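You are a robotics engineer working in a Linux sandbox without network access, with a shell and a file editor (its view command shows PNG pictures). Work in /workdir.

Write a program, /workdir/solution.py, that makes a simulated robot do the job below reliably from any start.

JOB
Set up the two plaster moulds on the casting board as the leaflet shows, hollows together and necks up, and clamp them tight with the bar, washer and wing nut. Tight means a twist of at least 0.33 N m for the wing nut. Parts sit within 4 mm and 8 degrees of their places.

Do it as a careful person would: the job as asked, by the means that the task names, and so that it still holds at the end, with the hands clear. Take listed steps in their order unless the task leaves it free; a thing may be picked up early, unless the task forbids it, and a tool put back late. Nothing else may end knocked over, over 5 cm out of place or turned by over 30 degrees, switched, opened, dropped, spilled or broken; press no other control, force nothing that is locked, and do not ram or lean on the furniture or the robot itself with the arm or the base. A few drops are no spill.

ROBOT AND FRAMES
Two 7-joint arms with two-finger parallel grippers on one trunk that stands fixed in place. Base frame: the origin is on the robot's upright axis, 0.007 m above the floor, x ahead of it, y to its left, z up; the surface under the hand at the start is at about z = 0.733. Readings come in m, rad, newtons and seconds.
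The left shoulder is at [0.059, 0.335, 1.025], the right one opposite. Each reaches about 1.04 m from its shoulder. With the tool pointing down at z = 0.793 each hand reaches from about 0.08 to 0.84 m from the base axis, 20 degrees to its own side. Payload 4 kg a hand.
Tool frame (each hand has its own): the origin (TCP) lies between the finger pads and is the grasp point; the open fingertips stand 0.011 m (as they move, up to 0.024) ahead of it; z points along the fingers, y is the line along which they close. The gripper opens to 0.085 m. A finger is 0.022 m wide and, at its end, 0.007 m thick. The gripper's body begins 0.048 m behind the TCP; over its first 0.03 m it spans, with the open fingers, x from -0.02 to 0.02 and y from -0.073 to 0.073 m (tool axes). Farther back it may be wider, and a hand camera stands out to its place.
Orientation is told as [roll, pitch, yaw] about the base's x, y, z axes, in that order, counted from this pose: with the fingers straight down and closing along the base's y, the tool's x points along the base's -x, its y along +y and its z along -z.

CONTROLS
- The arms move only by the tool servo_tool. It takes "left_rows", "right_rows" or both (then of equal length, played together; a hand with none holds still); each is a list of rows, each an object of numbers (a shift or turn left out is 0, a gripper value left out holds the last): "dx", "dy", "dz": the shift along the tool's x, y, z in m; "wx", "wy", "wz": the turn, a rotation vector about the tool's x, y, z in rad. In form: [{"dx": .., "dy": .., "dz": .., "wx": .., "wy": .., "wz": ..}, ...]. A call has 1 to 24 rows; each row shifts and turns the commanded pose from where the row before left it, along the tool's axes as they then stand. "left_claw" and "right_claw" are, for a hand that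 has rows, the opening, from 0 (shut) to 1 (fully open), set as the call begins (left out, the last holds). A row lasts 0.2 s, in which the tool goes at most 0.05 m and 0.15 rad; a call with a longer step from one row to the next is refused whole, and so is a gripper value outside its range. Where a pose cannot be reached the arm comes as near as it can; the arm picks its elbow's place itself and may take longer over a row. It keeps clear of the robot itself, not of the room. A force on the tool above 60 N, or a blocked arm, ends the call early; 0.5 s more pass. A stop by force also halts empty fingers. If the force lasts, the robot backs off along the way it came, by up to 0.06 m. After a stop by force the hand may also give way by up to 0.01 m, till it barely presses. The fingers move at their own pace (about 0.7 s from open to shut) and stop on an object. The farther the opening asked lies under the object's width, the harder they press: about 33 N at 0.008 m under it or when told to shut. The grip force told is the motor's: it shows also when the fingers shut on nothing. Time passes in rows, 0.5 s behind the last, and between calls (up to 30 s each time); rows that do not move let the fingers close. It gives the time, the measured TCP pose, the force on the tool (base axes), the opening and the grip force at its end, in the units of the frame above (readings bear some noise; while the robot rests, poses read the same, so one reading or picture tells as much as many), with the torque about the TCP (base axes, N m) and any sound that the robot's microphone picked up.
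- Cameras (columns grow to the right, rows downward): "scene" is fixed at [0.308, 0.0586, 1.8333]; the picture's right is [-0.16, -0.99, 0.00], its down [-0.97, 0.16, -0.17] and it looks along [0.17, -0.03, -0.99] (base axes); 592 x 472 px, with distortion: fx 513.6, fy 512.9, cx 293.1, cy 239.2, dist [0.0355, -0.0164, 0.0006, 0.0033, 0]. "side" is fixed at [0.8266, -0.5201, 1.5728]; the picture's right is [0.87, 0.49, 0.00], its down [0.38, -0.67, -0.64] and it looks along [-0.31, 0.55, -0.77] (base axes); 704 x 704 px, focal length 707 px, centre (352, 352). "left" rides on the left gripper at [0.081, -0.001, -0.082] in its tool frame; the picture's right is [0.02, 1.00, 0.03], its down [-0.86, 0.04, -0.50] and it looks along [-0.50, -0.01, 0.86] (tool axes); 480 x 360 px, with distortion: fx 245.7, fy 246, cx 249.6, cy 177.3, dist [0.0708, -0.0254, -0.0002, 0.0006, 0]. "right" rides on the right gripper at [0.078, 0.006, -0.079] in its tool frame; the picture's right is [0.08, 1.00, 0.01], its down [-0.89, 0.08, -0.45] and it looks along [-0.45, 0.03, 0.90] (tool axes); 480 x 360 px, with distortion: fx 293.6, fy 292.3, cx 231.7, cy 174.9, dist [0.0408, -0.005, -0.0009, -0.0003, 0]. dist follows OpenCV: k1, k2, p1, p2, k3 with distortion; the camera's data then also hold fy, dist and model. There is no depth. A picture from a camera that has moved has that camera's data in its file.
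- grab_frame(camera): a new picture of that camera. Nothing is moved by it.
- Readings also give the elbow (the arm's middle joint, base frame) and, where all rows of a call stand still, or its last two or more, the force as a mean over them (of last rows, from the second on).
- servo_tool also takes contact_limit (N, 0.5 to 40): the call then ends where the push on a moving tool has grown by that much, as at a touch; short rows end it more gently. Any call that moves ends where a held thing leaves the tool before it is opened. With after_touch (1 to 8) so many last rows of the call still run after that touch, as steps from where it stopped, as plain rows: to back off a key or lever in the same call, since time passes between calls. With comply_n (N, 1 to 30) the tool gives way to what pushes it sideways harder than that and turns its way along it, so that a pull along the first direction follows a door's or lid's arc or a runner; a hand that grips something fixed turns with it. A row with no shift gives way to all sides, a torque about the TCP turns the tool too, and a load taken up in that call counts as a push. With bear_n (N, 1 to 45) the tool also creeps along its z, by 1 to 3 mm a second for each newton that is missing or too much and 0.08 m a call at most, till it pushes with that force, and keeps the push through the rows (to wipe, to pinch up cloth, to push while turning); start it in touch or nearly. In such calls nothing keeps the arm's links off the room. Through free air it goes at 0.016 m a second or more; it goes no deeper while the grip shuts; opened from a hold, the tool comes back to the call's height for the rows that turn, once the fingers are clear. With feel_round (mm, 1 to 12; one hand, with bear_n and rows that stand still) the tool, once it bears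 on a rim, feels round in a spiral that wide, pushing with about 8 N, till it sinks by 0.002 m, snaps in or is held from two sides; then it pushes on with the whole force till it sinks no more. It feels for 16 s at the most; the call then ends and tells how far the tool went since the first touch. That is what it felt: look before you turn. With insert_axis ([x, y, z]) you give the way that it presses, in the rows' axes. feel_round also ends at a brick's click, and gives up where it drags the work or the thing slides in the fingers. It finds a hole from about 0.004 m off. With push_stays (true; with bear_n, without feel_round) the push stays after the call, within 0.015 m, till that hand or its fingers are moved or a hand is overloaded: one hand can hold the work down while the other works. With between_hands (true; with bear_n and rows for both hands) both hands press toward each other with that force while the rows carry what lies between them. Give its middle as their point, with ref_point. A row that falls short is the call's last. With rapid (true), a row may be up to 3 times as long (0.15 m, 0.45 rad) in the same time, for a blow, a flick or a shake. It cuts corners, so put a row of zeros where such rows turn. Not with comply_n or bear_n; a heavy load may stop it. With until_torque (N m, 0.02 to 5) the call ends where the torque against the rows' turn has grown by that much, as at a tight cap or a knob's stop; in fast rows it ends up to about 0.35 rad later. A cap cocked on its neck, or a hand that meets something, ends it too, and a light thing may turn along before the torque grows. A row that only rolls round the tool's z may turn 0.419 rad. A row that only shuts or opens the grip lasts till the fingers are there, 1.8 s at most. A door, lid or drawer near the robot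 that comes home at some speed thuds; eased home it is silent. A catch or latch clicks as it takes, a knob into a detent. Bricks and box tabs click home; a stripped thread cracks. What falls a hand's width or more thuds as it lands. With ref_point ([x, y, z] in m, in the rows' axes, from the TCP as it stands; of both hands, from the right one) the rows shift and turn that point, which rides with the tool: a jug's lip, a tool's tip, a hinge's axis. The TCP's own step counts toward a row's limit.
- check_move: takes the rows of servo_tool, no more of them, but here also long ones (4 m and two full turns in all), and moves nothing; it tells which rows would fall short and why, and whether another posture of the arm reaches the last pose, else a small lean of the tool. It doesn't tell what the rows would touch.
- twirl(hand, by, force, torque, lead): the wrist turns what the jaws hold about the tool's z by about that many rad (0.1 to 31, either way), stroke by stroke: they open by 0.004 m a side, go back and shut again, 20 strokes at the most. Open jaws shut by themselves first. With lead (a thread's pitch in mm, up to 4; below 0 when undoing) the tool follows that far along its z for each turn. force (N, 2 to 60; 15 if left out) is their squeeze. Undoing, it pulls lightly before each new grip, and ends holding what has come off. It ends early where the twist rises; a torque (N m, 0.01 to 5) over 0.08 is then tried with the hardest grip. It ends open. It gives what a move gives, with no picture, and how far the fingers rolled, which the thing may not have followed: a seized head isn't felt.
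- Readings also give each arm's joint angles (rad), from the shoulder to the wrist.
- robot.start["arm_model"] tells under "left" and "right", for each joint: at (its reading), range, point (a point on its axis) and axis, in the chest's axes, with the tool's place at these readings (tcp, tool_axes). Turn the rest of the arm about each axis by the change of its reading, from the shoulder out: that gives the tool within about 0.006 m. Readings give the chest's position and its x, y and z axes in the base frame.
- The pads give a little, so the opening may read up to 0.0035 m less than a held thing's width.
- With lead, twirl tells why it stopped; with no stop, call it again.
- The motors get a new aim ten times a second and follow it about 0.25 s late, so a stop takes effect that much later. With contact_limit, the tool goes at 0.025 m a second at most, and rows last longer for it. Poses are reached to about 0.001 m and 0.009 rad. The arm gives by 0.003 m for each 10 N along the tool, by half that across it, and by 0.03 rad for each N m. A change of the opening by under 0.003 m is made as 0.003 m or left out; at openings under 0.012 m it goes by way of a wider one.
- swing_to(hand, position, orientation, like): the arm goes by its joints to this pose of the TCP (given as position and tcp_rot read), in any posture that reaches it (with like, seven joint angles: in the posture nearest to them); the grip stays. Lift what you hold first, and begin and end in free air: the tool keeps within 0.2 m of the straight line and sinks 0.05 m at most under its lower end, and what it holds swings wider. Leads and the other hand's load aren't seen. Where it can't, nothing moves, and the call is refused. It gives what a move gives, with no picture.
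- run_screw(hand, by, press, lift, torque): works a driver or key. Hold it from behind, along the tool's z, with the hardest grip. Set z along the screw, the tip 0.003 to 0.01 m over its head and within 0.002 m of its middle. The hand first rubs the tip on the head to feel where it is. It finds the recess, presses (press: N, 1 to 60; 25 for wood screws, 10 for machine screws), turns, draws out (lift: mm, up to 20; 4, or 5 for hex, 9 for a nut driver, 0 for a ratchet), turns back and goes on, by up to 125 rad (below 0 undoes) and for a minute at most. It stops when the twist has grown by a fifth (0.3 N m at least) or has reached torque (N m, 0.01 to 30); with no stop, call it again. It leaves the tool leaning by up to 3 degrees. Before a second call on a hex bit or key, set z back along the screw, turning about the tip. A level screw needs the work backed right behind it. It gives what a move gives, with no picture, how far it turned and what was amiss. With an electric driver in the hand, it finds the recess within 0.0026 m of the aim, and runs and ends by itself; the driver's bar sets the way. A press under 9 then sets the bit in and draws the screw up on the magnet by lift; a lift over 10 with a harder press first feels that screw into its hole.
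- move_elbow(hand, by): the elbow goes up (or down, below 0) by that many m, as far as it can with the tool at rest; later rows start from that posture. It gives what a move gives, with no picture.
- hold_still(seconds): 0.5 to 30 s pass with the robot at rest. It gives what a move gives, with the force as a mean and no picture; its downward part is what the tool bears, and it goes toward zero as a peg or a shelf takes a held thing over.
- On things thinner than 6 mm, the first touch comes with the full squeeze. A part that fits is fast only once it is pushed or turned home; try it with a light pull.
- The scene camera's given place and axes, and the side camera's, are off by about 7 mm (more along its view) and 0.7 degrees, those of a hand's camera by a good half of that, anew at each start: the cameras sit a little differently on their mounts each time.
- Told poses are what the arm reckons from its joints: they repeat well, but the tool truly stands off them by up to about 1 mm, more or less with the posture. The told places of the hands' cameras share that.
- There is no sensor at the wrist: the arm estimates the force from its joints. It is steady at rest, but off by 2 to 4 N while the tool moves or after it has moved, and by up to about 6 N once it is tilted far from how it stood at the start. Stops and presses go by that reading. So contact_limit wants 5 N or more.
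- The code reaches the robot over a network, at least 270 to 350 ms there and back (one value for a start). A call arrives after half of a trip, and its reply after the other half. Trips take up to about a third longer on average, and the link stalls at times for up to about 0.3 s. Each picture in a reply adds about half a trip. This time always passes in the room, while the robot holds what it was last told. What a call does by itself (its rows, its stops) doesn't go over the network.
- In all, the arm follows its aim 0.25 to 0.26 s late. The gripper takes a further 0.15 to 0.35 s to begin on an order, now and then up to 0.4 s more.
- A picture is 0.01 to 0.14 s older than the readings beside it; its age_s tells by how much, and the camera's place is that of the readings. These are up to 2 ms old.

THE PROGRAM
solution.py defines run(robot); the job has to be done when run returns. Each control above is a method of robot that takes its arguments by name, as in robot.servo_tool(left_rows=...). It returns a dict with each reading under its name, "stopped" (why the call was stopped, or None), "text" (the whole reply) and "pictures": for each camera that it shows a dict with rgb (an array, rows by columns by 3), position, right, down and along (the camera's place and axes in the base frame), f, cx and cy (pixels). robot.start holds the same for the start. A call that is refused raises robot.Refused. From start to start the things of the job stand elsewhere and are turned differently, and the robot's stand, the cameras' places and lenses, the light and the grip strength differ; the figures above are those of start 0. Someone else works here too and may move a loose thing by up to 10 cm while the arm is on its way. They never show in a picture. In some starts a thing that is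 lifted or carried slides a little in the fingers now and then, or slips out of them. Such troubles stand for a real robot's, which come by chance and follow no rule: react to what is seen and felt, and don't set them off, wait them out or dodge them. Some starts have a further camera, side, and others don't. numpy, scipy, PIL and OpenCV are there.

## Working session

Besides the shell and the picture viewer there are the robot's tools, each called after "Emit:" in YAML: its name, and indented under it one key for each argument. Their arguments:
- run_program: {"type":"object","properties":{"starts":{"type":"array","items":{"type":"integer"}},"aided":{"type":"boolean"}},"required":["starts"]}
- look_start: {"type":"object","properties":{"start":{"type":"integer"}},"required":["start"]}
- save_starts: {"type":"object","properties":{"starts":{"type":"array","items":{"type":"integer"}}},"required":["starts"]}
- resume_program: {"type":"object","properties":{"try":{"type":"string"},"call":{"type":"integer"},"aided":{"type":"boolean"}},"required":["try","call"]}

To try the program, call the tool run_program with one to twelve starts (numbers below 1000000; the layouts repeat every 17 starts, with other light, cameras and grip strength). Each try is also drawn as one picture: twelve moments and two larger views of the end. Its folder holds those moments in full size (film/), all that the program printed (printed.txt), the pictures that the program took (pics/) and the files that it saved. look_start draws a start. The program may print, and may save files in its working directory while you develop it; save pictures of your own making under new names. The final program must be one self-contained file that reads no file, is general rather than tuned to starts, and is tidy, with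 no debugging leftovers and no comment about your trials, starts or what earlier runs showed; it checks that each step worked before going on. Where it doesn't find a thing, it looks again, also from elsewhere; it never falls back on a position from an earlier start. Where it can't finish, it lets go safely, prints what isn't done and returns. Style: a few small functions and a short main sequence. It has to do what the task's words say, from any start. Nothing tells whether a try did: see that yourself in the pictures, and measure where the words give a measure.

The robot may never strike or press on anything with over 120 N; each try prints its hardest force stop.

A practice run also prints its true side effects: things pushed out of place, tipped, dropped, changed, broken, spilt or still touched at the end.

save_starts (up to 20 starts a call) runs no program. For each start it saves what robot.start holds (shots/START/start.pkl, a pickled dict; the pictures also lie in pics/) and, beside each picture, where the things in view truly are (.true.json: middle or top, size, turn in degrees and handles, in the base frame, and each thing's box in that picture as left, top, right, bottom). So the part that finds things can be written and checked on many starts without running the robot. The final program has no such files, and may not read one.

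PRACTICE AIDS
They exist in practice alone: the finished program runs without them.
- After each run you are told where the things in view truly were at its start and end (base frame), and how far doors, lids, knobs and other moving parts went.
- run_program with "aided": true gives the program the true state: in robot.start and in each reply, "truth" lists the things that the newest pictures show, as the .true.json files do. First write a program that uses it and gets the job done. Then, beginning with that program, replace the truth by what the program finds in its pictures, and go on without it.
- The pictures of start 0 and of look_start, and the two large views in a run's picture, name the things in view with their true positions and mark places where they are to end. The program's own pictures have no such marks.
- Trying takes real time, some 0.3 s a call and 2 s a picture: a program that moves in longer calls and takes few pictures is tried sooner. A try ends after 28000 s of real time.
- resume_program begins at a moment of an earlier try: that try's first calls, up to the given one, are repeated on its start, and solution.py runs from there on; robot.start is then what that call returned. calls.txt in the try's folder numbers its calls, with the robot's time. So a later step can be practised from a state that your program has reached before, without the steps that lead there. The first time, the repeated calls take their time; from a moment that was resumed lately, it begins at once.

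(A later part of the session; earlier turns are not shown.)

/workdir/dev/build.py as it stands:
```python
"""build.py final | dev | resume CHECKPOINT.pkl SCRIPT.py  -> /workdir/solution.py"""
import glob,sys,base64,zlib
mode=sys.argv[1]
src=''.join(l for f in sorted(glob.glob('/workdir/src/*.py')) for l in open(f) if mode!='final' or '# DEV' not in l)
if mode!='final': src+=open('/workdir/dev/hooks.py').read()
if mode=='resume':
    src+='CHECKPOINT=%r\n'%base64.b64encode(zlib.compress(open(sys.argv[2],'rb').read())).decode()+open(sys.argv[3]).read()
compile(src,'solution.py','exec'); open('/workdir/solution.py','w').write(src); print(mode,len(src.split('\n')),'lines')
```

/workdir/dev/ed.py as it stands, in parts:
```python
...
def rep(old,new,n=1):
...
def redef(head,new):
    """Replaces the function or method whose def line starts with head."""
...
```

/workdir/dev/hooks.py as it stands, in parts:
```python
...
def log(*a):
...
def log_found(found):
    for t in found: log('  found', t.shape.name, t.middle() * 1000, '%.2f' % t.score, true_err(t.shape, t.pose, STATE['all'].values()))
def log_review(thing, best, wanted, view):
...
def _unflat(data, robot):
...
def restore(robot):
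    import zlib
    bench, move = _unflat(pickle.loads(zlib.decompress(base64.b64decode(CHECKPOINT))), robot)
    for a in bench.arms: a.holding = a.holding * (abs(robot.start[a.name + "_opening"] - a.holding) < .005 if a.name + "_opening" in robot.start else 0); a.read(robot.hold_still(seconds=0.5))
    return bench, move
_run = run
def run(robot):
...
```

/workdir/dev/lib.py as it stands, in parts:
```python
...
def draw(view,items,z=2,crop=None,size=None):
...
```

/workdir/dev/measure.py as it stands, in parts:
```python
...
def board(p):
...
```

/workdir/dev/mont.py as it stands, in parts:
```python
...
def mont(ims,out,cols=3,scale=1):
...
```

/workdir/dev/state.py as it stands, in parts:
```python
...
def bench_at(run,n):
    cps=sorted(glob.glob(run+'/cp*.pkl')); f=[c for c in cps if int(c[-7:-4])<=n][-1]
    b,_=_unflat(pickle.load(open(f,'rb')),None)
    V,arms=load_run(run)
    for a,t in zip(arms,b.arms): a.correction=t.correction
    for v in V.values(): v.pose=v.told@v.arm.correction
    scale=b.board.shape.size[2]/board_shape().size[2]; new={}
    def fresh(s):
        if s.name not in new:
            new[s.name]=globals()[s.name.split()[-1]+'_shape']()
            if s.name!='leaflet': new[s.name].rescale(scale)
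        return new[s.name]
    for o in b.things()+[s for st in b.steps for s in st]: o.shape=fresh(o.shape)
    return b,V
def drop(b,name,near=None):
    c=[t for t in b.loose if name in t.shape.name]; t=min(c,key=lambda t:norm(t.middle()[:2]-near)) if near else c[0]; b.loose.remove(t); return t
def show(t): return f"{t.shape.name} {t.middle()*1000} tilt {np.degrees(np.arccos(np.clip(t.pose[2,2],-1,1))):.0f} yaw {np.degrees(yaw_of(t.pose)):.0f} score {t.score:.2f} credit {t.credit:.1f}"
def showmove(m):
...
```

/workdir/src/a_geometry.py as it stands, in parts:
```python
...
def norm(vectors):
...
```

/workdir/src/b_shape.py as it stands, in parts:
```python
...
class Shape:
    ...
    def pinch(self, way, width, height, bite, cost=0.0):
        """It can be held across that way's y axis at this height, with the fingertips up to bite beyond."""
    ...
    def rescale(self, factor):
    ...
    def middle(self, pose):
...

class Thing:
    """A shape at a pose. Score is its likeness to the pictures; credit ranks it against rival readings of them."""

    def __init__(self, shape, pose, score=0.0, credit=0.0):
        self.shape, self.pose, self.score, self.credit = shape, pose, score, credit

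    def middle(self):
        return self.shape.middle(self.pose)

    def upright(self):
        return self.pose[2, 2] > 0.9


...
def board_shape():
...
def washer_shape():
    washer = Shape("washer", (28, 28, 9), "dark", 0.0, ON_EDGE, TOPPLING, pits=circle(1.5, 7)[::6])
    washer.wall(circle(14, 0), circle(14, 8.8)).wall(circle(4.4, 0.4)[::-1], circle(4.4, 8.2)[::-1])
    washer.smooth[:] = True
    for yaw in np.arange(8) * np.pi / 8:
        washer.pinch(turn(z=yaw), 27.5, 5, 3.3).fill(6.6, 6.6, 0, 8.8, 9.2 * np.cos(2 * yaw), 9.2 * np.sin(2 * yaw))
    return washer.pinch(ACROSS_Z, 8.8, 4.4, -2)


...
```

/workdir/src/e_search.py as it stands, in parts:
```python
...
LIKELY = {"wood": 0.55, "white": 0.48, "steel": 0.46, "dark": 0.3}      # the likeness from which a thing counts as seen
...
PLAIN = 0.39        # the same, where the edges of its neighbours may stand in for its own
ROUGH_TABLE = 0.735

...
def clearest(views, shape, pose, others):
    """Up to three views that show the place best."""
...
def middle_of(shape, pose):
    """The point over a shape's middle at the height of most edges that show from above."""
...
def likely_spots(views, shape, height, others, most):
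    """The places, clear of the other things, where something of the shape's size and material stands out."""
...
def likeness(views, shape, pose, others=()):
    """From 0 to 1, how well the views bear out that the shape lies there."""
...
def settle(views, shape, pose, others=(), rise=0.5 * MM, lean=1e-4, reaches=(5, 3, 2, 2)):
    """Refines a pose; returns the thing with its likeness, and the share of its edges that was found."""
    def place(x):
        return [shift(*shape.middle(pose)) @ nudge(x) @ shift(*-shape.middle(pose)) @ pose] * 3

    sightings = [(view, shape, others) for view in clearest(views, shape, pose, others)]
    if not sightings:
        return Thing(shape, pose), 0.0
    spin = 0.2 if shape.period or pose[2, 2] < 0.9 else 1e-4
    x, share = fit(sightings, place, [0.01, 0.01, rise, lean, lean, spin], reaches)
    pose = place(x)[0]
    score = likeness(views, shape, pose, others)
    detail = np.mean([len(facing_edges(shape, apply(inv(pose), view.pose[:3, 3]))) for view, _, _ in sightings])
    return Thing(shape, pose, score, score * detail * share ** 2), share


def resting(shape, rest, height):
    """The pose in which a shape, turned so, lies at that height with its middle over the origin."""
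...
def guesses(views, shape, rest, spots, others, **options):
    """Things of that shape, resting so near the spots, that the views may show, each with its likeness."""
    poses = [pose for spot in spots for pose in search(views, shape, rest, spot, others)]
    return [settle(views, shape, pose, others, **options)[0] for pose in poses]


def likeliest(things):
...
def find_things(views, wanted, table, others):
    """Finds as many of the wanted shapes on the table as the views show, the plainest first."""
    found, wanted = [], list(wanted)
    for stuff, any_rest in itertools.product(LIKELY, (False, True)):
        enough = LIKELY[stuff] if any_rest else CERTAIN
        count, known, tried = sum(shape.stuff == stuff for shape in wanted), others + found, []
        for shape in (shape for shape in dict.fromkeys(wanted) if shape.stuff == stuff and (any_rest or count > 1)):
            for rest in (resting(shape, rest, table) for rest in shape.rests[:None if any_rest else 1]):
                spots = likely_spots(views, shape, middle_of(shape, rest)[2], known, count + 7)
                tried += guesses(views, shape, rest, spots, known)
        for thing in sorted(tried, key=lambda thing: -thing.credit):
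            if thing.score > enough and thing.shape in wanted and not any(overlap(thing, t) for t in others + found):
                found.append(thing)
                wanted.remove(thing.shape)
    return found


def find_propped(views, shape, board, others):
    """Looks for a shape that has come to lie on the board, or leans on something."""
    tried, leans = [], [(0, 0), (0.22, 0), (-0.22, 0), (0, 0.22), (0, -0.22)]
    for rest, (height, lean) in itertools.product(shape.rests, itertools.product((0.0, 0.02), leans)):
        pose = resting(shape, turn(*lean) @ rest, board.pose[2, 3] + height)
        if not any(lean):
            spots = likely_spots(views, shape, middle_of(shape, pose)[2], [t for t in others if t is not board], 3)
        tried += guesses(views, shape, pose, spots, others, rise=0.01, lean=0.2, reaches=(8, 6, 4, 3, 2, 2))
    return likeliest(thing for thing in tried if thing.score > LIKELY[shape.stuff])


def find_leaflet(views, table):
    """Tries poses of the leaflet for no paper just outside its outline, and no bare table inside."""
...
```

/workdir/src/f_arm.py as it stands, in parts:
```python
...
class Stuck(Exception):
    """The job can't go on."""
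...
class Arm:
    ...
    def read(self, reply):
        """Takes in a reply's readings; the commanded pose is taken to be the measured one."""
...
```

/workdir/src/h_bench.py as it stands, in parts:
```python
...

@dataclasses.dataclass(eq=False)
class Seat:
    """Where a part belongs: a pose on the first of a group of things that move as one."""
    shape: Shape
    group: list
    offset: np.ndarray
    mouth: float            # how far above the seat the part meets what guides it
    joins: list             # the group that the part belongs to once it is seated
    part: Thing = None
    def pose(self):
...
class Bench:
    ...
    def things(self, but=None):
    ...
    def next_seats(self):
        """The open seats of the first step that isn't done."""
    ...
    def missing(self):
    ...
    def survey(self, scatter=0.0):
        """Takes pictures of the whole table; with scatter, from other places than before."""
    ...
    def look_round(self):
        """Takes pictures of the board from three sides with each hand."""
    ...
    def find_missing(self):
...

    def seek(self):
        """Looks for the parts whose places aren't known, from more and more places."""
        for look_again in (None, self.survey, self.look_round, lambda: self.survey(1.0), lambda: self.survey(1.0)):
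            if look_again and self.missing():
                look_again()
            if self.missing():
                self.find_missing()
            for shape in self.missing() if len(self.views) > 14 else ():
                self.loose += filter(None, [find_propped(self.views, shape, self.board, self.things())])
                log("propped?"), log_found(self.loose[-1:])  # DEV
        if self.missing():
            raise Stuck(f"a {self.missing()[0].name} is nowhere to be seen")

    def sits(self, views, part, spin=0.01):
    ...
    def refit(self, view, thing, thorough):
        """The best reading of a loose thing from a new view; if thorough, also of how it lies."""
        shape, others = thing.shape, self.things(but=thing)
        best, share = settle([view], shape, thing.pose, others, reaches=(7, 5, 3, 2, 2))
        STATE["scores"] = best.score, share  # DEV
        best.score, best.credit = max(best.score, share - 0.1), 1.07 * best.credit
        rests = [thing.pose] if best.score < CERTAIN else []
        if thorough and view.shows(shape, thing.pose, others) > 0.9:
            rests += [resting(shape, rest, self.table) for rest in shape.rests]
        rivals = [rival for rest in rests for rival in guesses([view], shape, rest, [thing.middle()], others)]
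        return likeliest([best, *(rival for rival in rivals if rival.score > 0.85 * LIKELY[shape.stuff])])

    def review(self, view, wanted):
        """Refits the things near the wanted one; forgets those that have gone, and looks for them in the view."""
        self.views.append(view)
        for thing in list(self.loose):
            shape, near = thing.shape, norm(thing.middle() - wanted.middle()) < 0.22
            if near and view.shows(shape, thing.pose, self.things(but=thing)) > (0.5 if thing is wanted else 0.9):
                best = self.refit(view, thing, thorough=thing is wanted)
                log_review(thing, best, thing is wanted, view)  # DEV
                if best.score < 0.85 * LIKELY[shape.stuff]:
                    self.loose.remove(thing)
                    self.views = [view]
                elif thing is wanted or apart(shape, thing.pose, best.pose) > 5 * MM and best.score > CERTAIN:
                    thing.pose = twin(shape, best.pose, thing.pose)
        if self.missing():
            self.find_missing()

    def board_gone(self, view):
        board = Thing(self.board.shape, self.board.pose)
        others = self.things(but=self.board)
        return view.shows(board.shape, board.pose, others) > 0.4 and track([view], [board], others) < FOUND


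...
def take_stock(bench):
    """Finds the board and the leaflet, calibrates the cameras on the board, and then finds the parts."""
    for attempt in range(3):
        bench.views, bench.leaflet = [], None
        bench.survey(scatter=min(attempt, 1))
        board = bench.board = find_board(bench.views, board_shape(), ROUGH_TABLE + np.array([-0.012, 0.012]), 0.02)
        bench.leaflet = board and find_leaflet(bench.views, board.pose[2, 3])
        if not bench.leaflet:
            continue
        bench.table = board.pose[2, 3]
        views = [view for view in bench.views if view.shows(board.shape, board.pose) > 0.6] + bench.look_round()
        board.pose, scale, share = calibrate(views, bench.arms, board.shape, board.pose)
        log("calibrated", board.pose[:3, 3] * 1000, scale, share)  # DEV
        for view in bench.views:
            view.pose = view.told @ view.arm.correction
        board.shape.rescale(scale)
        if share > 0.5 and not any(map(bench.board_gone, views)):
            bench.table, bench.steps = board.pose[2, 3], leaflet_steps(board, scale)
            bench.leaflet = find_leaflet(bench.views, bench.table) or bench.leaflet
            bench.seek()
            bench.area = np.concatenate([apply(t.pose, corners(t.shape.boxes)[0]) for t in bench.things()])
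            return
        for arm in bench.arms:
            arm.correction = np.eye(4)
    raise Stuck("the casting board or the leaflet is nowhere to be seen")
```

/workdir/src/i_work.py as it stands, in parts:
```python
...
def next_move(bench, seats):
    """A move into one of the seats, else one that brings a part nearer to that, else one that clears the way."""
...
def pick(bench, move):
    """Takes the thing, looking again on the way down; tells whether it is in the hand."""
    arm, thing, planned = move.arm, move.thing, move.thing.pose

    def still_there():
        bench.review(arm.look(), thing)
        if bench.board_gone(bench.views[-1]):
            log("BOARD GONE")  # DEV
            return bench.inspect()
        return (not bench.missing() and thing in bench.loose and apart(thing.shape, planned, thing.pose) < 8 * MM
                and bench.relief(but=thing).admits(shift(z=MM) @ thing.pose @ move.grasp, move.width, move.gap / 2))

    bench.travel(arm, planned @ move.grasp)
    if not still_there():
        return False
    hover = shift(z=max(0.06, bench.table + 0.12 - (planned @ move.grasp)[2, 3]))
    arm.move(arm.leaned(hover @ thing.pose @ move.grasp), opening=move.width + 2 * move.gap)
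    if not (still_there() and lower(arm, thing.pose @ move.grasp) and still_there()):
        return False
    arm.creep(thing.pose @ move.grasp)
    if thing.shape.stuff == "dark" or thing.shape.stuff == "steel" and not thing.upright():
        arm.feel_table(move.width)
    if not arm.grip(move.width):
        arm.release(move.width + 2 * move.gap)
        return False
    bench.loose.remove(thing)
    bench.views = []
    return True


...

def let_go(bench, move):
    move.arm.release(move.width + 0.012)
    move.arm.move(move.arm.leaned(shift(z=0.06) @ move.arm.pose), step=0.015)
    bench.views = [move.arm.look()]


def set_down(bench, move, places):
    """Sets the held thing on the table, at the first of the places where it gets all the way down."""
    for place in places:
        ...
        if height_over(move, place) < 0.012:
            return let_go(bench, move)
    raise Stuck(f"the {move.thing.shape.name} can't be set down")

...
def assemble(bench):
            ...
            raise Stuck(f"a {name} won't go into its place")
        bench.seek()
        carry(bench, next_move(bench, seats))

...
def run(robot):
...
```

```bash
cd /workdir && export OMP_NUM_THREADS=1 OPENBLAS_NUM_THREADS=1 && python3 - <<'E'
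exec(open('dev/ed.py').read())
rep('''washer.pinch(ACROSS_Z, 8.8, 4.4, -2)''','washer')
rep('''    if thing.shape.stuff == "dark" or thing.shape.stuff == "steel" and not thing.upright():''','''    if thing.shape.name == ("washer" if thing.upright() else "wing nut"):''')
E
ls -d runs/01[89]* runs/020* | tr '\n' ' '; cat > /tmp/t.py <<'E'
exec(open('/workdir/dev/state.py').read())
import os
from multiprocessing import Pool
def one(run):
    if not os.path.exists('shots/'+run.split('start')[1]): return None
    n=int(sorted(glob.glob(run+'/cp*.pkl'))[0][-7:-4]); b,V=bench_at(run,n); vs=[v for k,v in V.items() if k<=n]; out=run[5:]; ims=[]
    for name in('washer','bar'):
        t=drop(b,name); G=[]
        for rest in t.shape.rests:
            r=resting(t.shape,rest,b.table); sp=likely_spots(vs,t.shape,middle_of(t.shape,r)[2],b.things(),8)
            G+=guesses(vs,t.shape,r,sp,b.things())
        for near,up in((1,1),(1,0),(0,1),(0,0)):
            g=likeliest(g for g in G if (norm(g.middle()-t.middle())<.03+.1*(name=='bar'))==near and g.upright()==up)
            out+=' | %.2f %5.1f'%((g.score,g.credit) if g else (0,0))
            if name=='washer' and not near and not up and g and g.score>.35:
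                v=clearest(vs,g.shape,g.pose,b.things())[0]; ims.append(draw(v,[(g.shape,g.pose)],4,50,200))
        b.loose.append(t); out+='  ||'
    return out,ims
with Pool(2) as p: R=[r for r in p.map(one,sorted(glob.glob('runs/01[89]*')+glob.glob('runs/020*'))) if r]
print('\n'.join(r[0] for r in R)); mont(sum((r[1] for r in R),[]),'/tmp/m.png',7)
E
python3 /tmp/t.py
```

```text
runs/018_start0 runs/018_start1 runs/018_start10 runs/018_start2 runs/018_start4 runs/018_start5 runs/018_start6 runs/018_start7 runs/019_start11 runs/019_start12 runs/019_start13 runs/019_start14 runs/019_start15 runs/019_start16 runs/019_start8 runs/019_start9 runs/020_start0 runs/020_start12 runs/020_start16 runs/020_start29 runs/020_start33 runs/020_start46 multiprocessing.pool.RemoteTraceback: 
"""
Traceback (most recent call last):
  File "/tmp/t.py", line 6, in one
    n=int(sorted(glob.glob(run+'/cp*.pkl'))[0][-7:-4]); b,V=bench_at(run,n); vs=[v for k,v in V.items() if k<=n]; out=run[5:]; ims=[]
                                                            ~~~~~~~~^^^^^^^
  File "<string>", line 10, in bench_at
AttributeError: 'Bench' object has no attribute 'board'
"""

The above exception was the direct cause of the following exception:

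Traceback (most recent call last):
  File "/tmp/t.py", line 19, in <module>
    with Pool(2) as p: R=[r for r in p.map(one,sorted(glob.glob('runs/01[89]*')+glob.glob('runs/020*'))) if r]
                                     ~~~~~^^^^^^^^^^^^^^^^^^^^^^^^^^^^^^^^^^^^^^^^^^^^^^^^^^^^^^^^^^^^^^
AttributeError: 'Bench' object has no attribute 'board'
```

View /tmp/m.png

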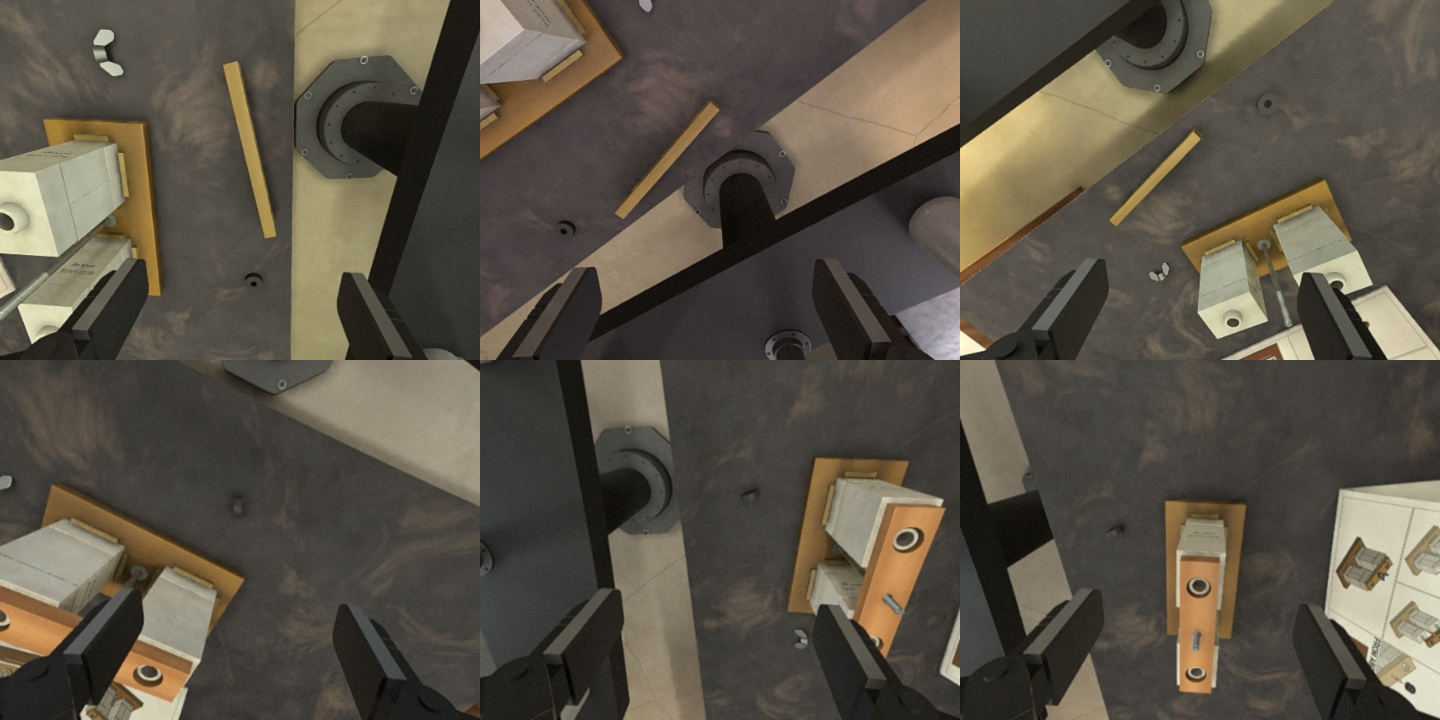

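```bash
cd /workdir && export OMP_NUM_THREADS=1 OPENBLAS_NUM_THREADS=1 && python3 - <<'E'
exec(open('/workdir/dev/state.py').read())
for r in ('runs/018_start0','runs/019_start8'):
    b,_=_unflat(pickle.load(open(sorted(glob.glob(r+'/cp*'))[0],'rb')),None); print(vars(b).keys())
E
sed -i "s/^    V,arms=load_run(run)/    if not hasattr(b,'board'): b.board,b.leaflet=b.fixed[:2]\n    V,arms=load_run(run)/" dev/state.py
sed -i "s/run.split('start')\[1\]): return None/run.split('start')[1]) or not glob.glob(run+'\/cp*'): return None/" /tmp/t.py; rm /tmp/m.png; python3 /tmp/t.py 2>&1 | tail -25
```

```text
dict_keys(['arms', 'table', 'steps', 'area', 'standing', 'loose', 'views', 'random'])
dict_keys(['arms', 'table', 'steps', 'area', 'board', 'leaflet', 'loose', 'views', 'random'])
Traceback (most recent call last):
  File "/tmp/t.py", line 6, in one
    n=int(sorted(glob.glob(run+'/cp*.pkl'))[0][-7:-4]); b,V=bench_at(run,n); vs=[v for k,v in V.items() if k<=n]; out=run[5:]; ims=[]
                                                            ~~~~~~~~^^^^^^^
  File "<string>", line 7, in bench_at
AttributeError: 'Bench' object has no attribute 'fixed'
"""

The above exception was the direct cause of the following exception:

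Traceback (most recent call last):
  File "/tmp/t.py", line 19, in <module>
    with Pool(2) as p: R=[r for r in p.map(one,sorted(glob.glob('runs/01[89]*')+glob.glob('runs/020*'))) if r]
                                     ~~~~~^^^^^^^^^^^^^^^^^^^^^^^^^^^^^^^^^^^^^^^^^^^^^^^^^^^^^^^^^^^^^^
AttributeError: 'Bench' object has no attribute 'fixed'
```

```bash
cd /workdir && export OMP_NUM_THREADS=1 OPENBLAS_NUM_THREADS=1 && sed -i 's/b.fixed/b.standing/' dev/state.py; python3 /tmp/t.py 2>&1 | tail -25
```

```text
018_start0 | 0.70  32.2 | 0.32   3.2 | 0.18   0.8 | 0.38   5.8  || | 0.90 106.4 | 0.29   4.0 | 0.10   5.2 | 0.68  22.7  ||
018_start1 | 0.61  31.9 | 0.44   6.9 | 0.36   8.2 | 0.52  11.9  || | 0.94 174.7 | 0.46   4.5 | 0.27  23.8 | 0.40  14.2  ||
018_start10 | 0.66  40.6 | 0.51   5.5 | 0.27   1.7 | 0.39   6.2  || | 0.93 152.6 | 0.57   8.7 | 0.22   3.4 | 0.46   9.7  ||
018_start2 | 0.77  39.4 | 0.40   3.7 | 0.15   1.7 | 0.40   7.6  || | 0.94 168.8 | 0.45   5.9 | 0.30   4.1 | 0.79  32.8  ||
018_start4 | 0.55  21.3 | 0.35   2.6 | 0.16   1.2 | 0.34   3.7  || | 0.94 174.1 | 0.52   4.9 | 0.24   3.8 | 0.50   8.9  ||
018_start5 | 0.75  66.8 | 0.56   9.2 | 0.14   1.9 | 0.34   4.1  || | 0.92 169.7 | 0.49  16.4 | 0.18  12.9 | 0.53  18.9  ||
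018_start6 | 0.50  21.3 | 0.49   8.7 | 0.00   0.0 | 0.57  10.9  || | 0.93 169.2 | 0.57  14.6 | 0.39  20.8 | 0.66  22.6  ||
018_start7 | 0.65  33.5 | 0.47   9.2 | 0.34   2.5 | 0.20   4.7  || | 0.93 169.1 | 0.55   9.2 | 0.47  21.8 | 0.44  17.8  ||
019_start11 | 0.57  20.0 | 0.37   3.5 | 0.23   1.8 | 0.28   2.0  || | 0.96 138.1 | 0.60  11.4 | 0.00   0.0 | 0.00   0.0  ||
019_start12 | 0.55  21.7 | 0.39   4.4 | 0.16   0.7 | 0.51   9.7  || | 0.95 146.5 | 0.38   4.9 | 0.38  17.0 | 0.62  52.1  ||
019_start13 | 0.82  48.6 | 0.42   3.6 | 0.21   1.4 | 0.48  10.9  || | 0.97 184.7 | 0.56  19.2 | 0.26   7.7 | 0.47  20.5  ||
019_start14 | 0.67  35.9 | 0.42   3.6 | 0.33   3.8 | 0.27   2.8  || | 0.94 161.4 | 0.57   2.8 | 0.67  37.2 | 0.66  30.6  ||
019_start15 | 0.64  25.6 | 0.30   1.6 | 0.06   0.2 | 0.26   2.2  || | 0.93  91.8 | 0.44   4.6 | 0.00   0.0 | 0.00   0.0  ||
019_start8 | 0.72  40.7 | 0.51   6.1 | 0.36   4.5 | 0.33   5.4  || | 0.97 165.1 | 0.33   5.9 | 0.13   1.7 | 0.42  21.3  ||
019_start9 | 0.64  29.6 | 0.51   7.0 | 0.18   1.1 | 0.16   1.4  || | 0.93 151.2 | 0.57  10.7 | 0.29   4.6 | 0.39   6.1  ||
020_start0 | 0.70  33.2 | 0.32   3.2 | 0.15   0.4 | 0.37   4.7  || | 0.90 105.8 | 0.32   4.0 | 0.34   5.0 | 0.67  27.6  ||
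020_start12 | 0.55  19.9 | 0.41   4.4 | 0.42   4.8 | 0.51  12.4  || | 0.95 163.2 | 0.38   5.4 | 0.39  15.9 | 0.64  56.2  ||
020_start16 | 0.61  22.0 | 0.49   3.4 | 0.34   3.5 | 0.41   5.7  || | 0.93 177.2 | 0.62  32.5 | 0.51   7.7 | 0.41  10.2  ||
020_start29 | 0.63  23.7 | 0.43   4.2 | 0.22   0.9 | 0.29   5.9  || | 0.95 151.5 | 0.48   3.0 | 0.75  57.5 | 0.69  18.2  ||
020_start46 | 0.64  23.5 | 0.44   5.1 | 0.27   1.5 | 0.26   4.9  || | 0.95 168.5 | 0.51   5.7 | 0.53  15.6 | 0.61  11.0  ||
```

View /tmp/m.png

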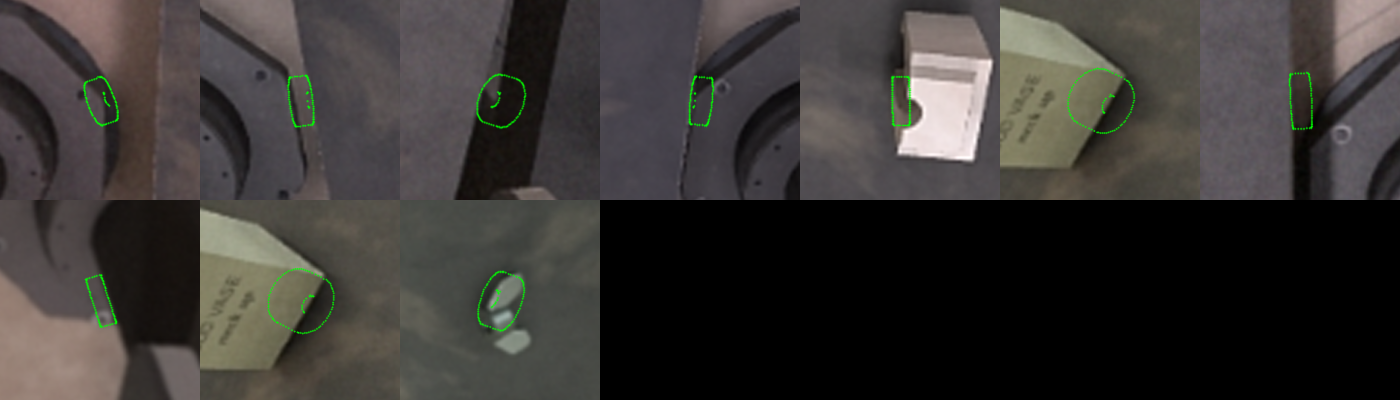

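```bash
cd /workdir && export OMP_NUM_THREADS=1 OPENBLAS_NUM_THREADS=1 && cat > /tmp/t.py <<'E'
exec(open('/workdir/dev/state.py').read())
import os
from multiprocessing import Pool
def one(run):
    if not os.path.exists('shots/'+run.split('start')[1]) or not glob.glob(run+'/cp*'): return None
    n=int(sorted(glob.glob(run+'/cp*.pkl'))[0][-7:-4]); b,V=bench_at(run,n); vs=[v for k,v in V.items() if k<=n]; out=[]
    for name in('washer','bar','nut','half','foot','collar'):
        t=drop(b,name); G=[]; O=b.things()
        for rest in t.shape.rests:
            r=resting(t.shape,rest,b.table); sp=likely_spots(vs,t.shape,middle_of(t.shape,r)[2],O,8)
            G+=guesses(vs,t.shape,r,sp,O)
        tr=likeliest(G); row=[]
        fs=[g for g in G if norm(g.middle()-t.middle())>t.shape.size.max()*.7 and g.score>LIKELY[t.shape.stuff]]
        t0=time.process_time(); pr=find_propped(vs,t.shape,b.board,O); dt=time.process_time()-t0
        for kind,g in [('true',tr)]+[('false',g) for g in fs]+[('ptrue' if norm(pr.middle()-t.middle())<.03 else 'pfalse',pr)]*bool(pr) if pr else [('true',tr)]+[('false',g) for g in fs]:
            cl=clearest(vs,g.shape,g.pose,O); sh=settle(vs,g.shape,g.pose,O,reaches=(2,))[1]
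            out.append((run[5:],name,kind,g.score,sh,len(cl),g.credit/tr.credit,min([likeness([v],g.shape,g.pose,O) for v in cl]),dt))
        b.loose.append(t)
    return out
with Pool(2) as p: R=sum([r for r in p.map(one,sorted(glob.glob('runs/01[89]*')+glob.glob('runs/020*'))) if r],[])
pickle.dump(R,open('/tmp/R.pkl','wb'))
for name in('washer','bar','nut','half','foot','collar'):
    for kind in('true','false','ptrue','pfalse'):
        A=np.array([r[3:] for r in R if r[1]==name and r[2]==kind])
        if len(A): print(name,kind,len(A),' '.join('%s %.2f-%.2f'%(l,a.min(),a.max()) for l,a in zip(('score','share','n','rel','worst','dt'),A.T)),'prod %.2f-%.2f'%((A[:,0]*A[:,1]).min(),(A[:,0]*A[:,1]).max()),'n>=2:',(A[:,2]>1).sum(),'%.2f'%(A[:,0]*A[:,1]*(A[:,2]>1)).max())
E
timeout 570 python3 /tmp/t.py
```

```text
(no output)
```

```bash
cd /workdir && export OMP_NUM_THREADS=1 OPENBLAS_NUM_THREADS=1 && python3 /tmp/t.py > /tmp/out.txt 2>&1; cat /tmp/out.txt
```

```text
Still running in the background as job /tmp/bash_jobs.1000/a7ecd934d66a (pid 5583).
```

```bash
ps aux | grep t.py | head -5; free -m | head -2
```

```text
agent     6115  0.0  0.0   4320  2672 ?        S    12:14   0:00 grep t.py
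               total        used        free      shared  buff/cache   available
Mem:            3984        1398        2495          13         323        2585
```

```bash
cat /tmp/out.txt
```

```text
washer true 20 score 0.50-0.82 share 0.55-0.88 n 3.00-3.00 rel 1.00-1.00 worst 0.26-0.74 dt 5.94-11.06 prod 0.30-0.66 n>=2: 20 0.66
washer false 81 score 0.30-0.57 share 0.16-0.55 n 1.00-3.00 rel 0.04-0.62 worst 0.00-0.47 dt 5.94-11.06 prod 0.05-0.31 n>=2: 76 0.31
washer ptrue 20 score 0.51-0.80 share 0.55-0.88 n 3.00-3.00 rel 0.66-1.14 worst 0.30-0.72 dt 5.94-11.06 prod 0.31-0.68 n>=2: 20 0.68
bar true 20 score 0.90-0.97 share 0.68-0.91 n 3.00-3.00 rel 1.00-1.00 worst 0.21-0.96 dt 20.69-27.39 prod 0.63-0.88 n>=2: 20 0.88
bar false 42 score 0.55-0.79 share 0.19-0.59 n 1.00-2.00 rel 0.03-0.38 worst 0.00-0.76 dt 20.69-27.39 prod 0.11-0.41 n>=2: 33 0.41
bar ptrue 20 score 0.90-0.97 share 0.70-0.92 n 3.00-3.00 rel 0.95-1.31 worst 0.21-0.95 dt 20.69-27.39 prod 0.64-0.89 n>=2: 20 0.89
nut true 20 score 0.60-0.76 share 0.60-0.74 n 3.00-3.00 rel 1.00-1.00 worst 0.34-0.73 dt 18.30-31.99 prod 0.36-0.55 n>=2: 20 0.55
nut false 11 score 0.46-0.54 share 0.30-0.45 n 1.00-3.00 rel 0.11-0.32 worst 0.04-0.46 dt 18.30-31.99 prod 0.15-0.22 n>=2: 10 0.22
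nut ptrue 20 score 0.59-0.77 share 0.61-0.75 n 3.00-3.00 rel 0.99-1.14 worst 0.36-0.74 dt 18.30-31.99 prod 0.36-0.57 n>=2: 20 0.57
half true 20 score 0.77-0.86 share 0.71-0.90 n 2.00-3.00 rel 1.00-1.00 worst 0.00-0.84 dt 35.85-92.95 prod 0.58-0.76 n>=2: 20 0.76
half false 1 score 0.55-0.55 share 0.80-0.80 n 1.00-1.00 rel 0.28-0.28 worst 0.55-0.55 dt 69.39-69.39 prod 0.44-0.44 n>=2: 0 0.00
half ptrue 20 score 0.77-0.86 share 0.71-0.91 n 2.00-3.00 rel 0.98-1.28 worst 0.00-0.84 dt 35.85-92.95 prod 0.59-0.76 n>=2: 20 0.76
foot true 20 score 0.80-0.93 share 0.75-0.91 n 2.00-3.00 rel 1.00-1.00 worst 0.10-0.91 dt 28.38-46.23 prod 0.63-0.83 n>=2: 20 0.83
foot false 1 score 0.53-0.53 share 0.50-0.50 n 2.00-2.00 rel 0.08-0.08 worst 0.01-0.01 dt 34.83-34.83 prod 0.27-0.27 n>=2: 1 0.27
foot ptrue 20 score 0.81-0.93 share 0.75-0.91 n 2.00-3.00 rel 1.00-1.11 worst 0.10-0.92 dt 28.38-46.23 prod 0.62-0.84 n>=2: 20 0.84
collar true 20 score 0.71-0.90 share 0.67-0.86 n 2.00-3.00 rel 1.00-1.00 worst 0.00-0.88 dt 29.26-47.11 prod 0.52-0.76 n>=2: 20 0.76
collar false 4 score 0.48-0.51 share 0.25-0.56 n 2.00-3.00 rel 0.06-0.29 worst 0.00-0.43 dt 39.34-47.11 prod 0.12-0.27 n>=2: 4 0.27
collar ptrue 20 score 0.73-0.90 share 0.68-0.87 n 2.00-3.00 rel 0.95-1.12 worst 0.00-0.88 dt 29.26-47.11 prod 0.54-0.76 n>=2: 20 0.76
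```

```bash
cd /workdir && export OMP_NUM_THREADS=1 OPENBLAS_NUM_THREADS=1 && python3 - <<'E'
exec(open('dev/ed.py').read())
rep('''class Thing:
    """A shape at a pose. Score is its likeness to the pictures; credit ranks it against rival readings of them."""

    def __init__(self, shape, pose, score=0.0, credit=0.0):
        self.shape, self.pose, self.score, self.credit = shape, pose, score, credit
''','''@dataclasses.dataclass(eq=False)
class Thing:
    shape: Shape
    pose: np.ndarray
    score: float = 0.0      # its likeness to the pictures, from 0 to 1
    share: float = 0.0      # of its edges, how many were found in them
    credit: float = 0.0     # ranks it against other readings of the same pictures
''')
rep('''    """Refines a pose; returns the thing with its likeness, and the share of its edges that was found."""''','''    """Refines a pose, and rates the thing that stands there."""''')
rep('''        return Thing(shape, pose), 0.0''','''        return Thing(shape, pose)''')
rep('''Thing(shape, pose, score, score * detail * share ** 2), share''','''Thing(shape, pose, score, share, score * detail * share ** 2)''')
rep('''others, **options)[0] for pose in poses]''','''others, **options) for pose in poses]''')
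rep('''        best, share = settle([view], shape, thing.pose, others, reaches=(7, 5, 3, 2, 2))
        STATE["scores"] = best.score, share  # DEV
        best.score, best.credit = max(best.score, share - 0.1), 1.07 * best.credit''','''        best = settle([view], shape, thing.pose, others, reaches=(7, 5, 3, 2, 2))
        STATE["scores"] = best.score, best.share  # DEV
        best.score, best.credit = max(best.score, best.share - 0.1), 1.07 * best.credit''')
rep('''        for thing in sorted(tried, key=lambda thing: -thing.credit):
''','''        for thing in sorted((thing for thing in tried if thing.share > SURE), key=lambda thing: -thing.credit):
''')
rep('''ROUGH_TABLE = 0.735''','''SURE = 0.52         # the same, where the thing may be anywhere
ROUGH_TABLE = 0.735''')
rep('''        if share > 0.5 and not any(map''','''        if share > SURE and not any(map''')
rep('''if thing.score > LIKELY[shape.stuff])


def find_leaflet''','''if thing.score > LIKELY[shape.stuff] and thing.share > PLAIN)


def find_leaflet''')
redef('    def seek(','''
    def seek(self):
        """Looks for the parts whose places aren't known, from more and more places."""
        for attempt, scatter in enumerate((0.2, None, 1.0, 1.0)):
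            if self.missing():
                self.survey(scatter) if scatter else self.look_round()
                self.find_missing()
            for shape in self.missing() if attempt else ():
                self.loose += filter(None, [find_propped(self.views, shape, self.board, self.things())])
                log("propped?"), log_found(self.loose[-1:])  # DEV
        if self.missing():
            raise Stuck(f"a {self.missing()[0].name} is nowhere to be seen")
''')
rep('''forgets those that have gone, and looks for them in the view."""''','''forgets those that have gone."""''')
rep('''        if self.missing():
            self.find_missing()

    def board_gone''','''
    def board_gone''')
rep('''            bench.seek()
            bench.area''','''            bench.find_missing()
            bench.seek()
            bench.area''')
rep('''            return let_go(bench, move)''','''            let_go(bench, move)
            return bench.find_missing()''')
rep("'%.2f' % t.score, true_err","'%.2f/%.2f' % (t.score, t.share), true_err")
E
grep -h calibrated runs/0{18,19,20}*/log.txt | awk '{printf "%.2f ", $NF}'; echo
sed -i 's/credit {t.credit:.1f}/share {t.share:.2f} credit {t.credit:.1f}/' dev/state.py
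cat > /tmp/t.py <<'E'
exec(open('/workdir/dev/state.py').read())
for run,n,name in(('runs/020_start12',218,'bar'),('runs/020_start29',297,'washer')):
    b,V=bench_at(run,n); t=drop(b,name); vs=[v for k,v in V.items() if k>n]
    for k in (9,15):
        t0=time.time(); f=find_things(vs[:k],b.missing(),b.table,b.things()); print(run,k,[show(t) for t in f],'%.1fs'%(time.time()-t0))
    b.loose+=f
    if f: print(showmove(next_move(b,b.next_seats())))
E
python3 /tmp/t.py; cat dev/r_go.py; ls runs/020_start12/cp* runs/020_start29/cp* | tr '\n' ' '
```

```text
0.72 0.79 0.77 0.79 0.79 0.78 0.82 0.79 0.76 0.78 0.79 0.77 0.71 0.43 0.79 0.78 0.73 0.78 0.49 0.77 0.81 0.81 0.73 
runs/020_start12 9 ['clamp bar [385.31 -32.36 769.26] tilt 90 yaw -73 score 0.85 share 0.71 credit 104.1'] 3.6s
runs/020_start12 15 ['clamp bar [385.55 -32.87 769.32] tilt 90 yaw 107 score 0.88 share 0.74 credit 116.2'] 3.6s
left side cost 0.45 from [386.23 -35.54 800.8 ] z[-0.02  0.08 -1.  ] to [631.35 342.23 794.01] z[-0.23 -0.57 -0.79] w 14 gap 9 goal tilt 52
runs/020_start29 9 ['washer [430.23 140.94 761.51] tilt 90 yaw -154 score 0.63 share 0.68 credit 24.6'] 2.6s
runs/020_start29 15 ['washer [430.53 140.91 761.66] tilt 90 yaw 25 score 0.64 share 0.65 credit 23.9'] 2.9s
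left side cost 0.31 from [433.73 134.14 780.84] z[-0.15  0.31 -0.94] to [544.   351.91 781.11] z[-0.   -0.31 -0.95] w 28 gap 9 goal tilt 52
def resumed(robot):
    bench, move = restore(robot)
    assemble(bench); tighten(bench)
    for arm in bench.arms: bench.park(arm)
runs/020_start12/cp031.pkl runs/020_start12/cp051.pkl runs/020_start12/cp074.pkl runs/020_start12/cp096.pkl runs/020_start12/cp119.pkl runs/020_start12/cp141.pkl runs/020_start12/cp164.pkl runs/020_start12/cp186.pkl runs/020_start12/cp207.pkl runs/020_start12/cp221.pkl runs/020_start29/cp031.pkl runs/020_start29/cp052.pkl runs/020_start29/cp075.pkl runs/020_start29/cp091.pkl runs/020_start29/cp112.pkl runs/020_start29/cp135.pkl runs/020_start29/cp158.pkl runs/020_start29/cp178.pkl runs/020_start29/cp197.pkl runs/020_start29/cp219.pkl runs/020_start29/cp241.pkl runs/020_start29/cp262.pkl runs/020_start29/cp283.pkl runs/020_start29/cp300.pkl 
```

```bash
cd /workdir && python3 - <<'E'
exec(open('dev/ed.py').read())
rep('''    return bench, move
_run''','''    scale = bench.board.shape.size[2] / board_shape().size[2]; new = {}
    for o in bench.things() + [s for st in bench.steps for s in st]:
        if o.shape.name not in new:
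            new[o.shape.name] = globals()[o.shape.name.split()[-1] + '_shape']()
            if o.shape.name != 'leaflet': new[o.shape.name].rescale(scale)
        o.shape = new[o.shape.name]
    return bench, move
_run''')
E
python3 dev/build.py resume runs/020_start12/cp221.pkl dev/r_go.py; sed -n 219,223p runs/020_start12/calls.txt | cut -c1-100
```

```text
resume 1606 lines
219 575.9 s swing_to
220 578.0 s servo_tool
221 578.4 s grab_frame
222 584.9 s swing_to
223 585.2 s grab_frame
```

Emit:
resume_program:
  try: "020_start12"
  call: 221
  aided: true

```text
start 12: the program ran to its end; ended at 1122 s after 239 calls; force stops 0; side effects: none; picture: runs/022_start12/film.png
truly, at the start (base frame, m): casting board middle [0.576, 0.069, 0.837], turned -89.0 degrees; mould foot middle [0.48, -0.153, 0.761], turned 108.0 degrees; mould collar middle [0.528, 0.483, 0.766], turned 120.0 degrees; mould half middle [0.708, 0.199, 0.791], turned 98.0 degrees; mould half middle [0.533, 0.299, 0.791], turned 62.0 degrees; mould foot middle [0.428, -0.298, 0.761], turned -75.0 degrees; mould collar middle [0.407, 0.366, 0.766], turned 43.0 degrees; mould half middle [0.656, -0.302, 0.791], turned -31.0 degrees; mould half middle [0.658, -0.197, 0.791], turned 90.0 degrees; clamp bar middle [0.388, -0.027, 0.755], turned -89.0 degrees; thrust washer middle [0.372, 0.17, 0.752], turned 21.0 degrees; wing nut middle [0.555, -0.134, 0.755], turned -81.0 degrees
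truly, at the end (base frame, m): casting board middle [0.577, 0.069, 0.837], turned -90.0 degrees; mould foot middle [0.578, 0.001, 0.781], turned 90.0 degrees; mould collar middle [0.577, 0.135, 0.879], turned 91.0 degrees; mould half middle [0.577, 0.116, 0.828], turned -90.0 degrees; mould half middle [0.576, 0.155, 0.828], turned 90.0 degrees; mould foot middle [0.577, 0.136, 0.781], turned -90.0 degrees; mould collar middle [0.577, 0.0, 0.88], turned 91.0 degrees; mould half middle [0.578, -0.019, 0.828], turned -89.0 degrees; mould half middle [0.577, 0.02, 0.828], turned 90.0 degrees; clamp bar middle [0.576, 0.069, 0.895], turned 90.0 degrees; thrust washer middle [0.576, 0.068, 0.907], turned 112.0 degrees; wing nut middle [0.577, 0.069, 0.923], turned -70.0 degrees
```

```bash
cd /workdir && python3 dev/digest.py 022; head -14 runs/022_start12/log.txt | cut -c1-150; python3 dev/build.py resume runs/020_start29/cp300.pkl dev/r_go.py
```

```text
022_start12 moves 5 [239] END cpu 14 strokes 15 [0.05, -0.02, 0.71] sounds [] short 0
  [20] MOVE clamp bar left SIDE cost 0.45 from [386.8 -34.9 801. ] to [611.9 308.5 794. ] tilts [-5.  -3.9] w 14 gap 9 cpu 5
  [38]   found clamp bar [620.7 318.9 754.6] 0.94/0.93 err [-0.3 -1.1 -0.4] yaw -0.0 tilt 0.0/180
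[20]   found clamp bar [385.9 -32.3 769.5] 0.81/0.75 err [ 0.9 -0.3  0.5] yaw 0.6 tilt 90.0/90
[20] MOVE clamp bar left SIDE cost 0.45 from [386.8 -34.9 801. ] to [611.9 308.5 794. ] tilts [-5.  -3.9] w 14 gap 9 cpu 5
[23]    review clamp bar 0.94 (0.94 0.93) moved 1.1 err [-0.1 -0.4  0.5] yaw 0.6 tilt 90.0/90
[25]    review clamp bar 0.94 (0.94 0.91) moved 0.5 err [-0.2  0.   0.7] yaw 0.6 tilt 90.0/90
[27]    review clamp bar 0.88 (0.62 0.98) moved 0.2 err [-0.4  0.1  0.8] yaw 0.6 tilt 90.0/90
[33]    held clamp bar share 0.97 [-0.5 -0.1 -0.6 -0.1  0.7 -1.2]
[33]        err [ 0.2 -1.5  1.2] yaw 0.2 tilt 51.8/128
[38]   found clamp bar [620.7 318.9 754.6] 0.94/0.93 err [-0.3 -1.1 -0.4] yaw -0.0 tilt 0.0/180
[38] MOVE clamp bar left seat cost 0.00 from [620.7 318.9 772. ] to [576.2  68.5 912.8] tilts [0. 0.] w 43 gap 9 cpu 6
[42]    review clamp bar 0.96 (0.96 0.95) moved 0.6 err [-0.2 -1.6 -0.4] yaw -0.1 tilt 0.0/180
[44]    review clamp bar 0.96 (0.96 0.97) moved 0.7 err [-0.4 -1.  -0.6] yaw -0.1 tilt 0.0/180
[46]    review clamp bar 0.80 (0.58 0.90) moved 0.4 err [-0.4 -0.7 -0.5] yaw -0.0 tilt 0.0/180
[52]    held clamp bar share 0.81 [-0.7  0.1 -0.2 -0.3  1.6  2.9]
[52]        err [-0.2 -0.8 -0.7] yaw -0.3 tilt 0.3/179
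resume 1606 lines
```

Emit:
resume_program:
  try: "020_start29"
  call: 300
  aided: true

```text
start 29: the program ran to its end; ended at 1423 s after 257 calls; force stops 0; side effects: none; picture: runs/023_start29/film.png
truly, at the start (base frame, m): casting board middle [0.576, 0.069, 0.837], turned -89.0 degrees; mould foot middle [0.48, -0.153, 0.761], turned 108.0 degrees; mould collar middle [0.528, 0.483, 0.766], turned 120.0 degrees; mould half middle [0.708, 0.199, 0.791], turned 98.0 degrees; mould half middle [0.533, 0.299, 0.791], turned 62.0 degrees; mould foot middle [0.428, -0.298, 0.761], turned -75.0 degrees; mould collar middle [0.407, 0.366, 0.766], turned 43.0 degrees; mould half middle [0.656, -0.302, 0.791], turned -31.0 degrees; mould half middle [0.658, -0.197, 0.791], turned 90.0 degrees; clamp bar middle [0.388, -0.027, 0.755], turned -89.0 degrees; thrust washer middle [0.372, 0.17, 0.752], turned 21.0 degrees; wing nut middle [0.555, -0.134, 0.755], turned -81.0 degrees
truly, at the end (base frame, m): 
Traceback (most recent call last):
  File "solution.py", line 1598, in run
    try: (resumed if 'resumed' in globals() else _run)(Spy(robot))
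         ~~~~~~~~~~~~~~~~~~~~~~~~~~~~~~~~~~~~~~~~~~~~~^^^^^^^^^^^^
  File "solution.py", line 1604, in resumed
    assemble(bench); tighten(bench)
    ~~~~~~~~^^^^^^^
  File "solution.py", line 1405, in assemble
    raise Stuck(f"a {name} won't go into its place")
<run_path>.Stuck: a wing nut won't go into its place
```

```bash
cd /workdir && d=$(ls -d runs/*_start29 | tail -1); python3 dev/digest.py $(basename $d); head -14 $d/log.txt | cut -c1-150; python3 dev/build.py dev
```

```text
023_start29 moves 22 [257] END cpu 83 strokes 0 [] sounds [('113', "heard: thud', 'stopped in row 6 (left hand): ")] short 0
  [20] MOVE washer left SIDE cost 0.31 from [426.8 147.8 780.4] to [544.  351.9 781.1] tilts [-20.  18.] w 28 gap 9 cpu 6
  [58]   found washer [543.9 344.7 752.3] 0.64/0.54 err [-0.1  0.7  0.3] yaw -0.0 tilt 0.0/0
  [73]    held washer share 0.70 [-0.1 -0.1 -4.3  0.7 -4.5  0. ]
  [78]    over seat 2.4 stopped in row 15 
  [86]    review wing nut 0.81 (0.73 0.60) moved 7.8 err [-0.6 -1.2  0.1] yaw -1.0 tilt 98.5/115
  [88]    review wing nut 0.77 (0.64 0.38) moved 8.4 err [ 0.6 -0.2 -0.6] yaw -0.1 tilt 115.0/115
  [113] DROPPED
  [147] propped?
  [147]   found wing nut [498.8 403.6 766.5] 0.48/0.50 err [-2.2  3.6  6.5] yaw -5.8 tilt 159.2/180
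  not picked: [101] MOVE wing nut left seat cost 0.00 from [538.4 342.7 778.1] to [575.5  68.5 948.4] tilts [-0. -0.] w 46 gap 9 cpu 14
  [149]    review wing nut 0.57 (0.57 0.51) moved 5.3 err [-3.2  0.1  6.5] yaw -1.5 tilt 159.2/180
  not picked: [147] MOVE wing nut left SIDE cost 0.70 from [486.3 397.3 778.4] to [544.6 346.3 772.8] tilts [ 21.3 -25. ] w 46 gap 9 cpu 57
  not picked: [158] MOVE wing nut right SIDE cost 0.69 from [485.5 394.4 777.8] to [ 569.4 -198.9  772.3] tilts [ 36. -10.] w 46 gap 9 cpu 
  [176]    review wing nut 0.55 (0.55 0.54) moved 6.4 err [-3.  -1.4  6.5] yaw 0.8 tilt 159.2/180
  ... 42 more
[20]   found washer [430.1 141.  761.2] 0.68/0.73 err [-0.9  0.   0.2] yaw -0.0 tilt 90.0/90
[20] MOVE washer left SIDE cost 0.31 from [426.8 147.8 780.4] to [544.  351.9 781.1] tilts [-20.  18.] w 28 gap 9 cpu 6
[23]    review washer 0.73 (0.73 0.73) moved 0.2 err [-0.8  0.1  0.2] yaw -0.0 tilt 90.0/90
[25]    review washer 0.80 (0.80 0.76) moved 0.6 err [-0.4  0.2  0.1] yaw 0.0 tilt 90.0/90
[27]    review washer 0.80 (0.80 0.76) moved 0.7 err [-0.   0.  -0.3] yaw -0.0 tilt 90.0/90
[33]    held washer share 0.76 [ 0.4  0.1 -0.3 -0.6  3.4 -0.1]
[33]        err [-0.2  0.3 -0.6] yaw 0.0 tilt 51.8/52
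[58]   found washer [543.9 344.7 752.3] 0.64/0.54 err [-0.1  0.7  0.3] yaw -0.0 tilt 0.0/0
[58] MOVE washer left seat cost 0.00 from [543.9 344.7 773.2] to [576.   68.2 927.8] tilts [0. 0.] w 28 gap 9 cpu 9
[61]    review washer 0.53 (0.53 0.55) moved 1.9 err [-1.8 -0.1  0.3] yaw -0.0 tilt 0.0/0
[63]    review washer 0.59 (0.59 0.51) moved 0.5 err [-2.3  0.   0.3] yaw -0.0 tilt 0.0/0
[65]    review washer 0.73 (0.41 0.32) moved 2.8 err [ 0.5 -0.2  0.3] yaw 0.0 tilt 0.0/0
[73]    held washer share 0.70 [-0.1 -0.1 -4.3  0.7 -4.5  0. ]
[73]        err [ 0.2 -0.3 -0.3] yaw 0.0 tilt 0.2/0
dev 1601 lines
```

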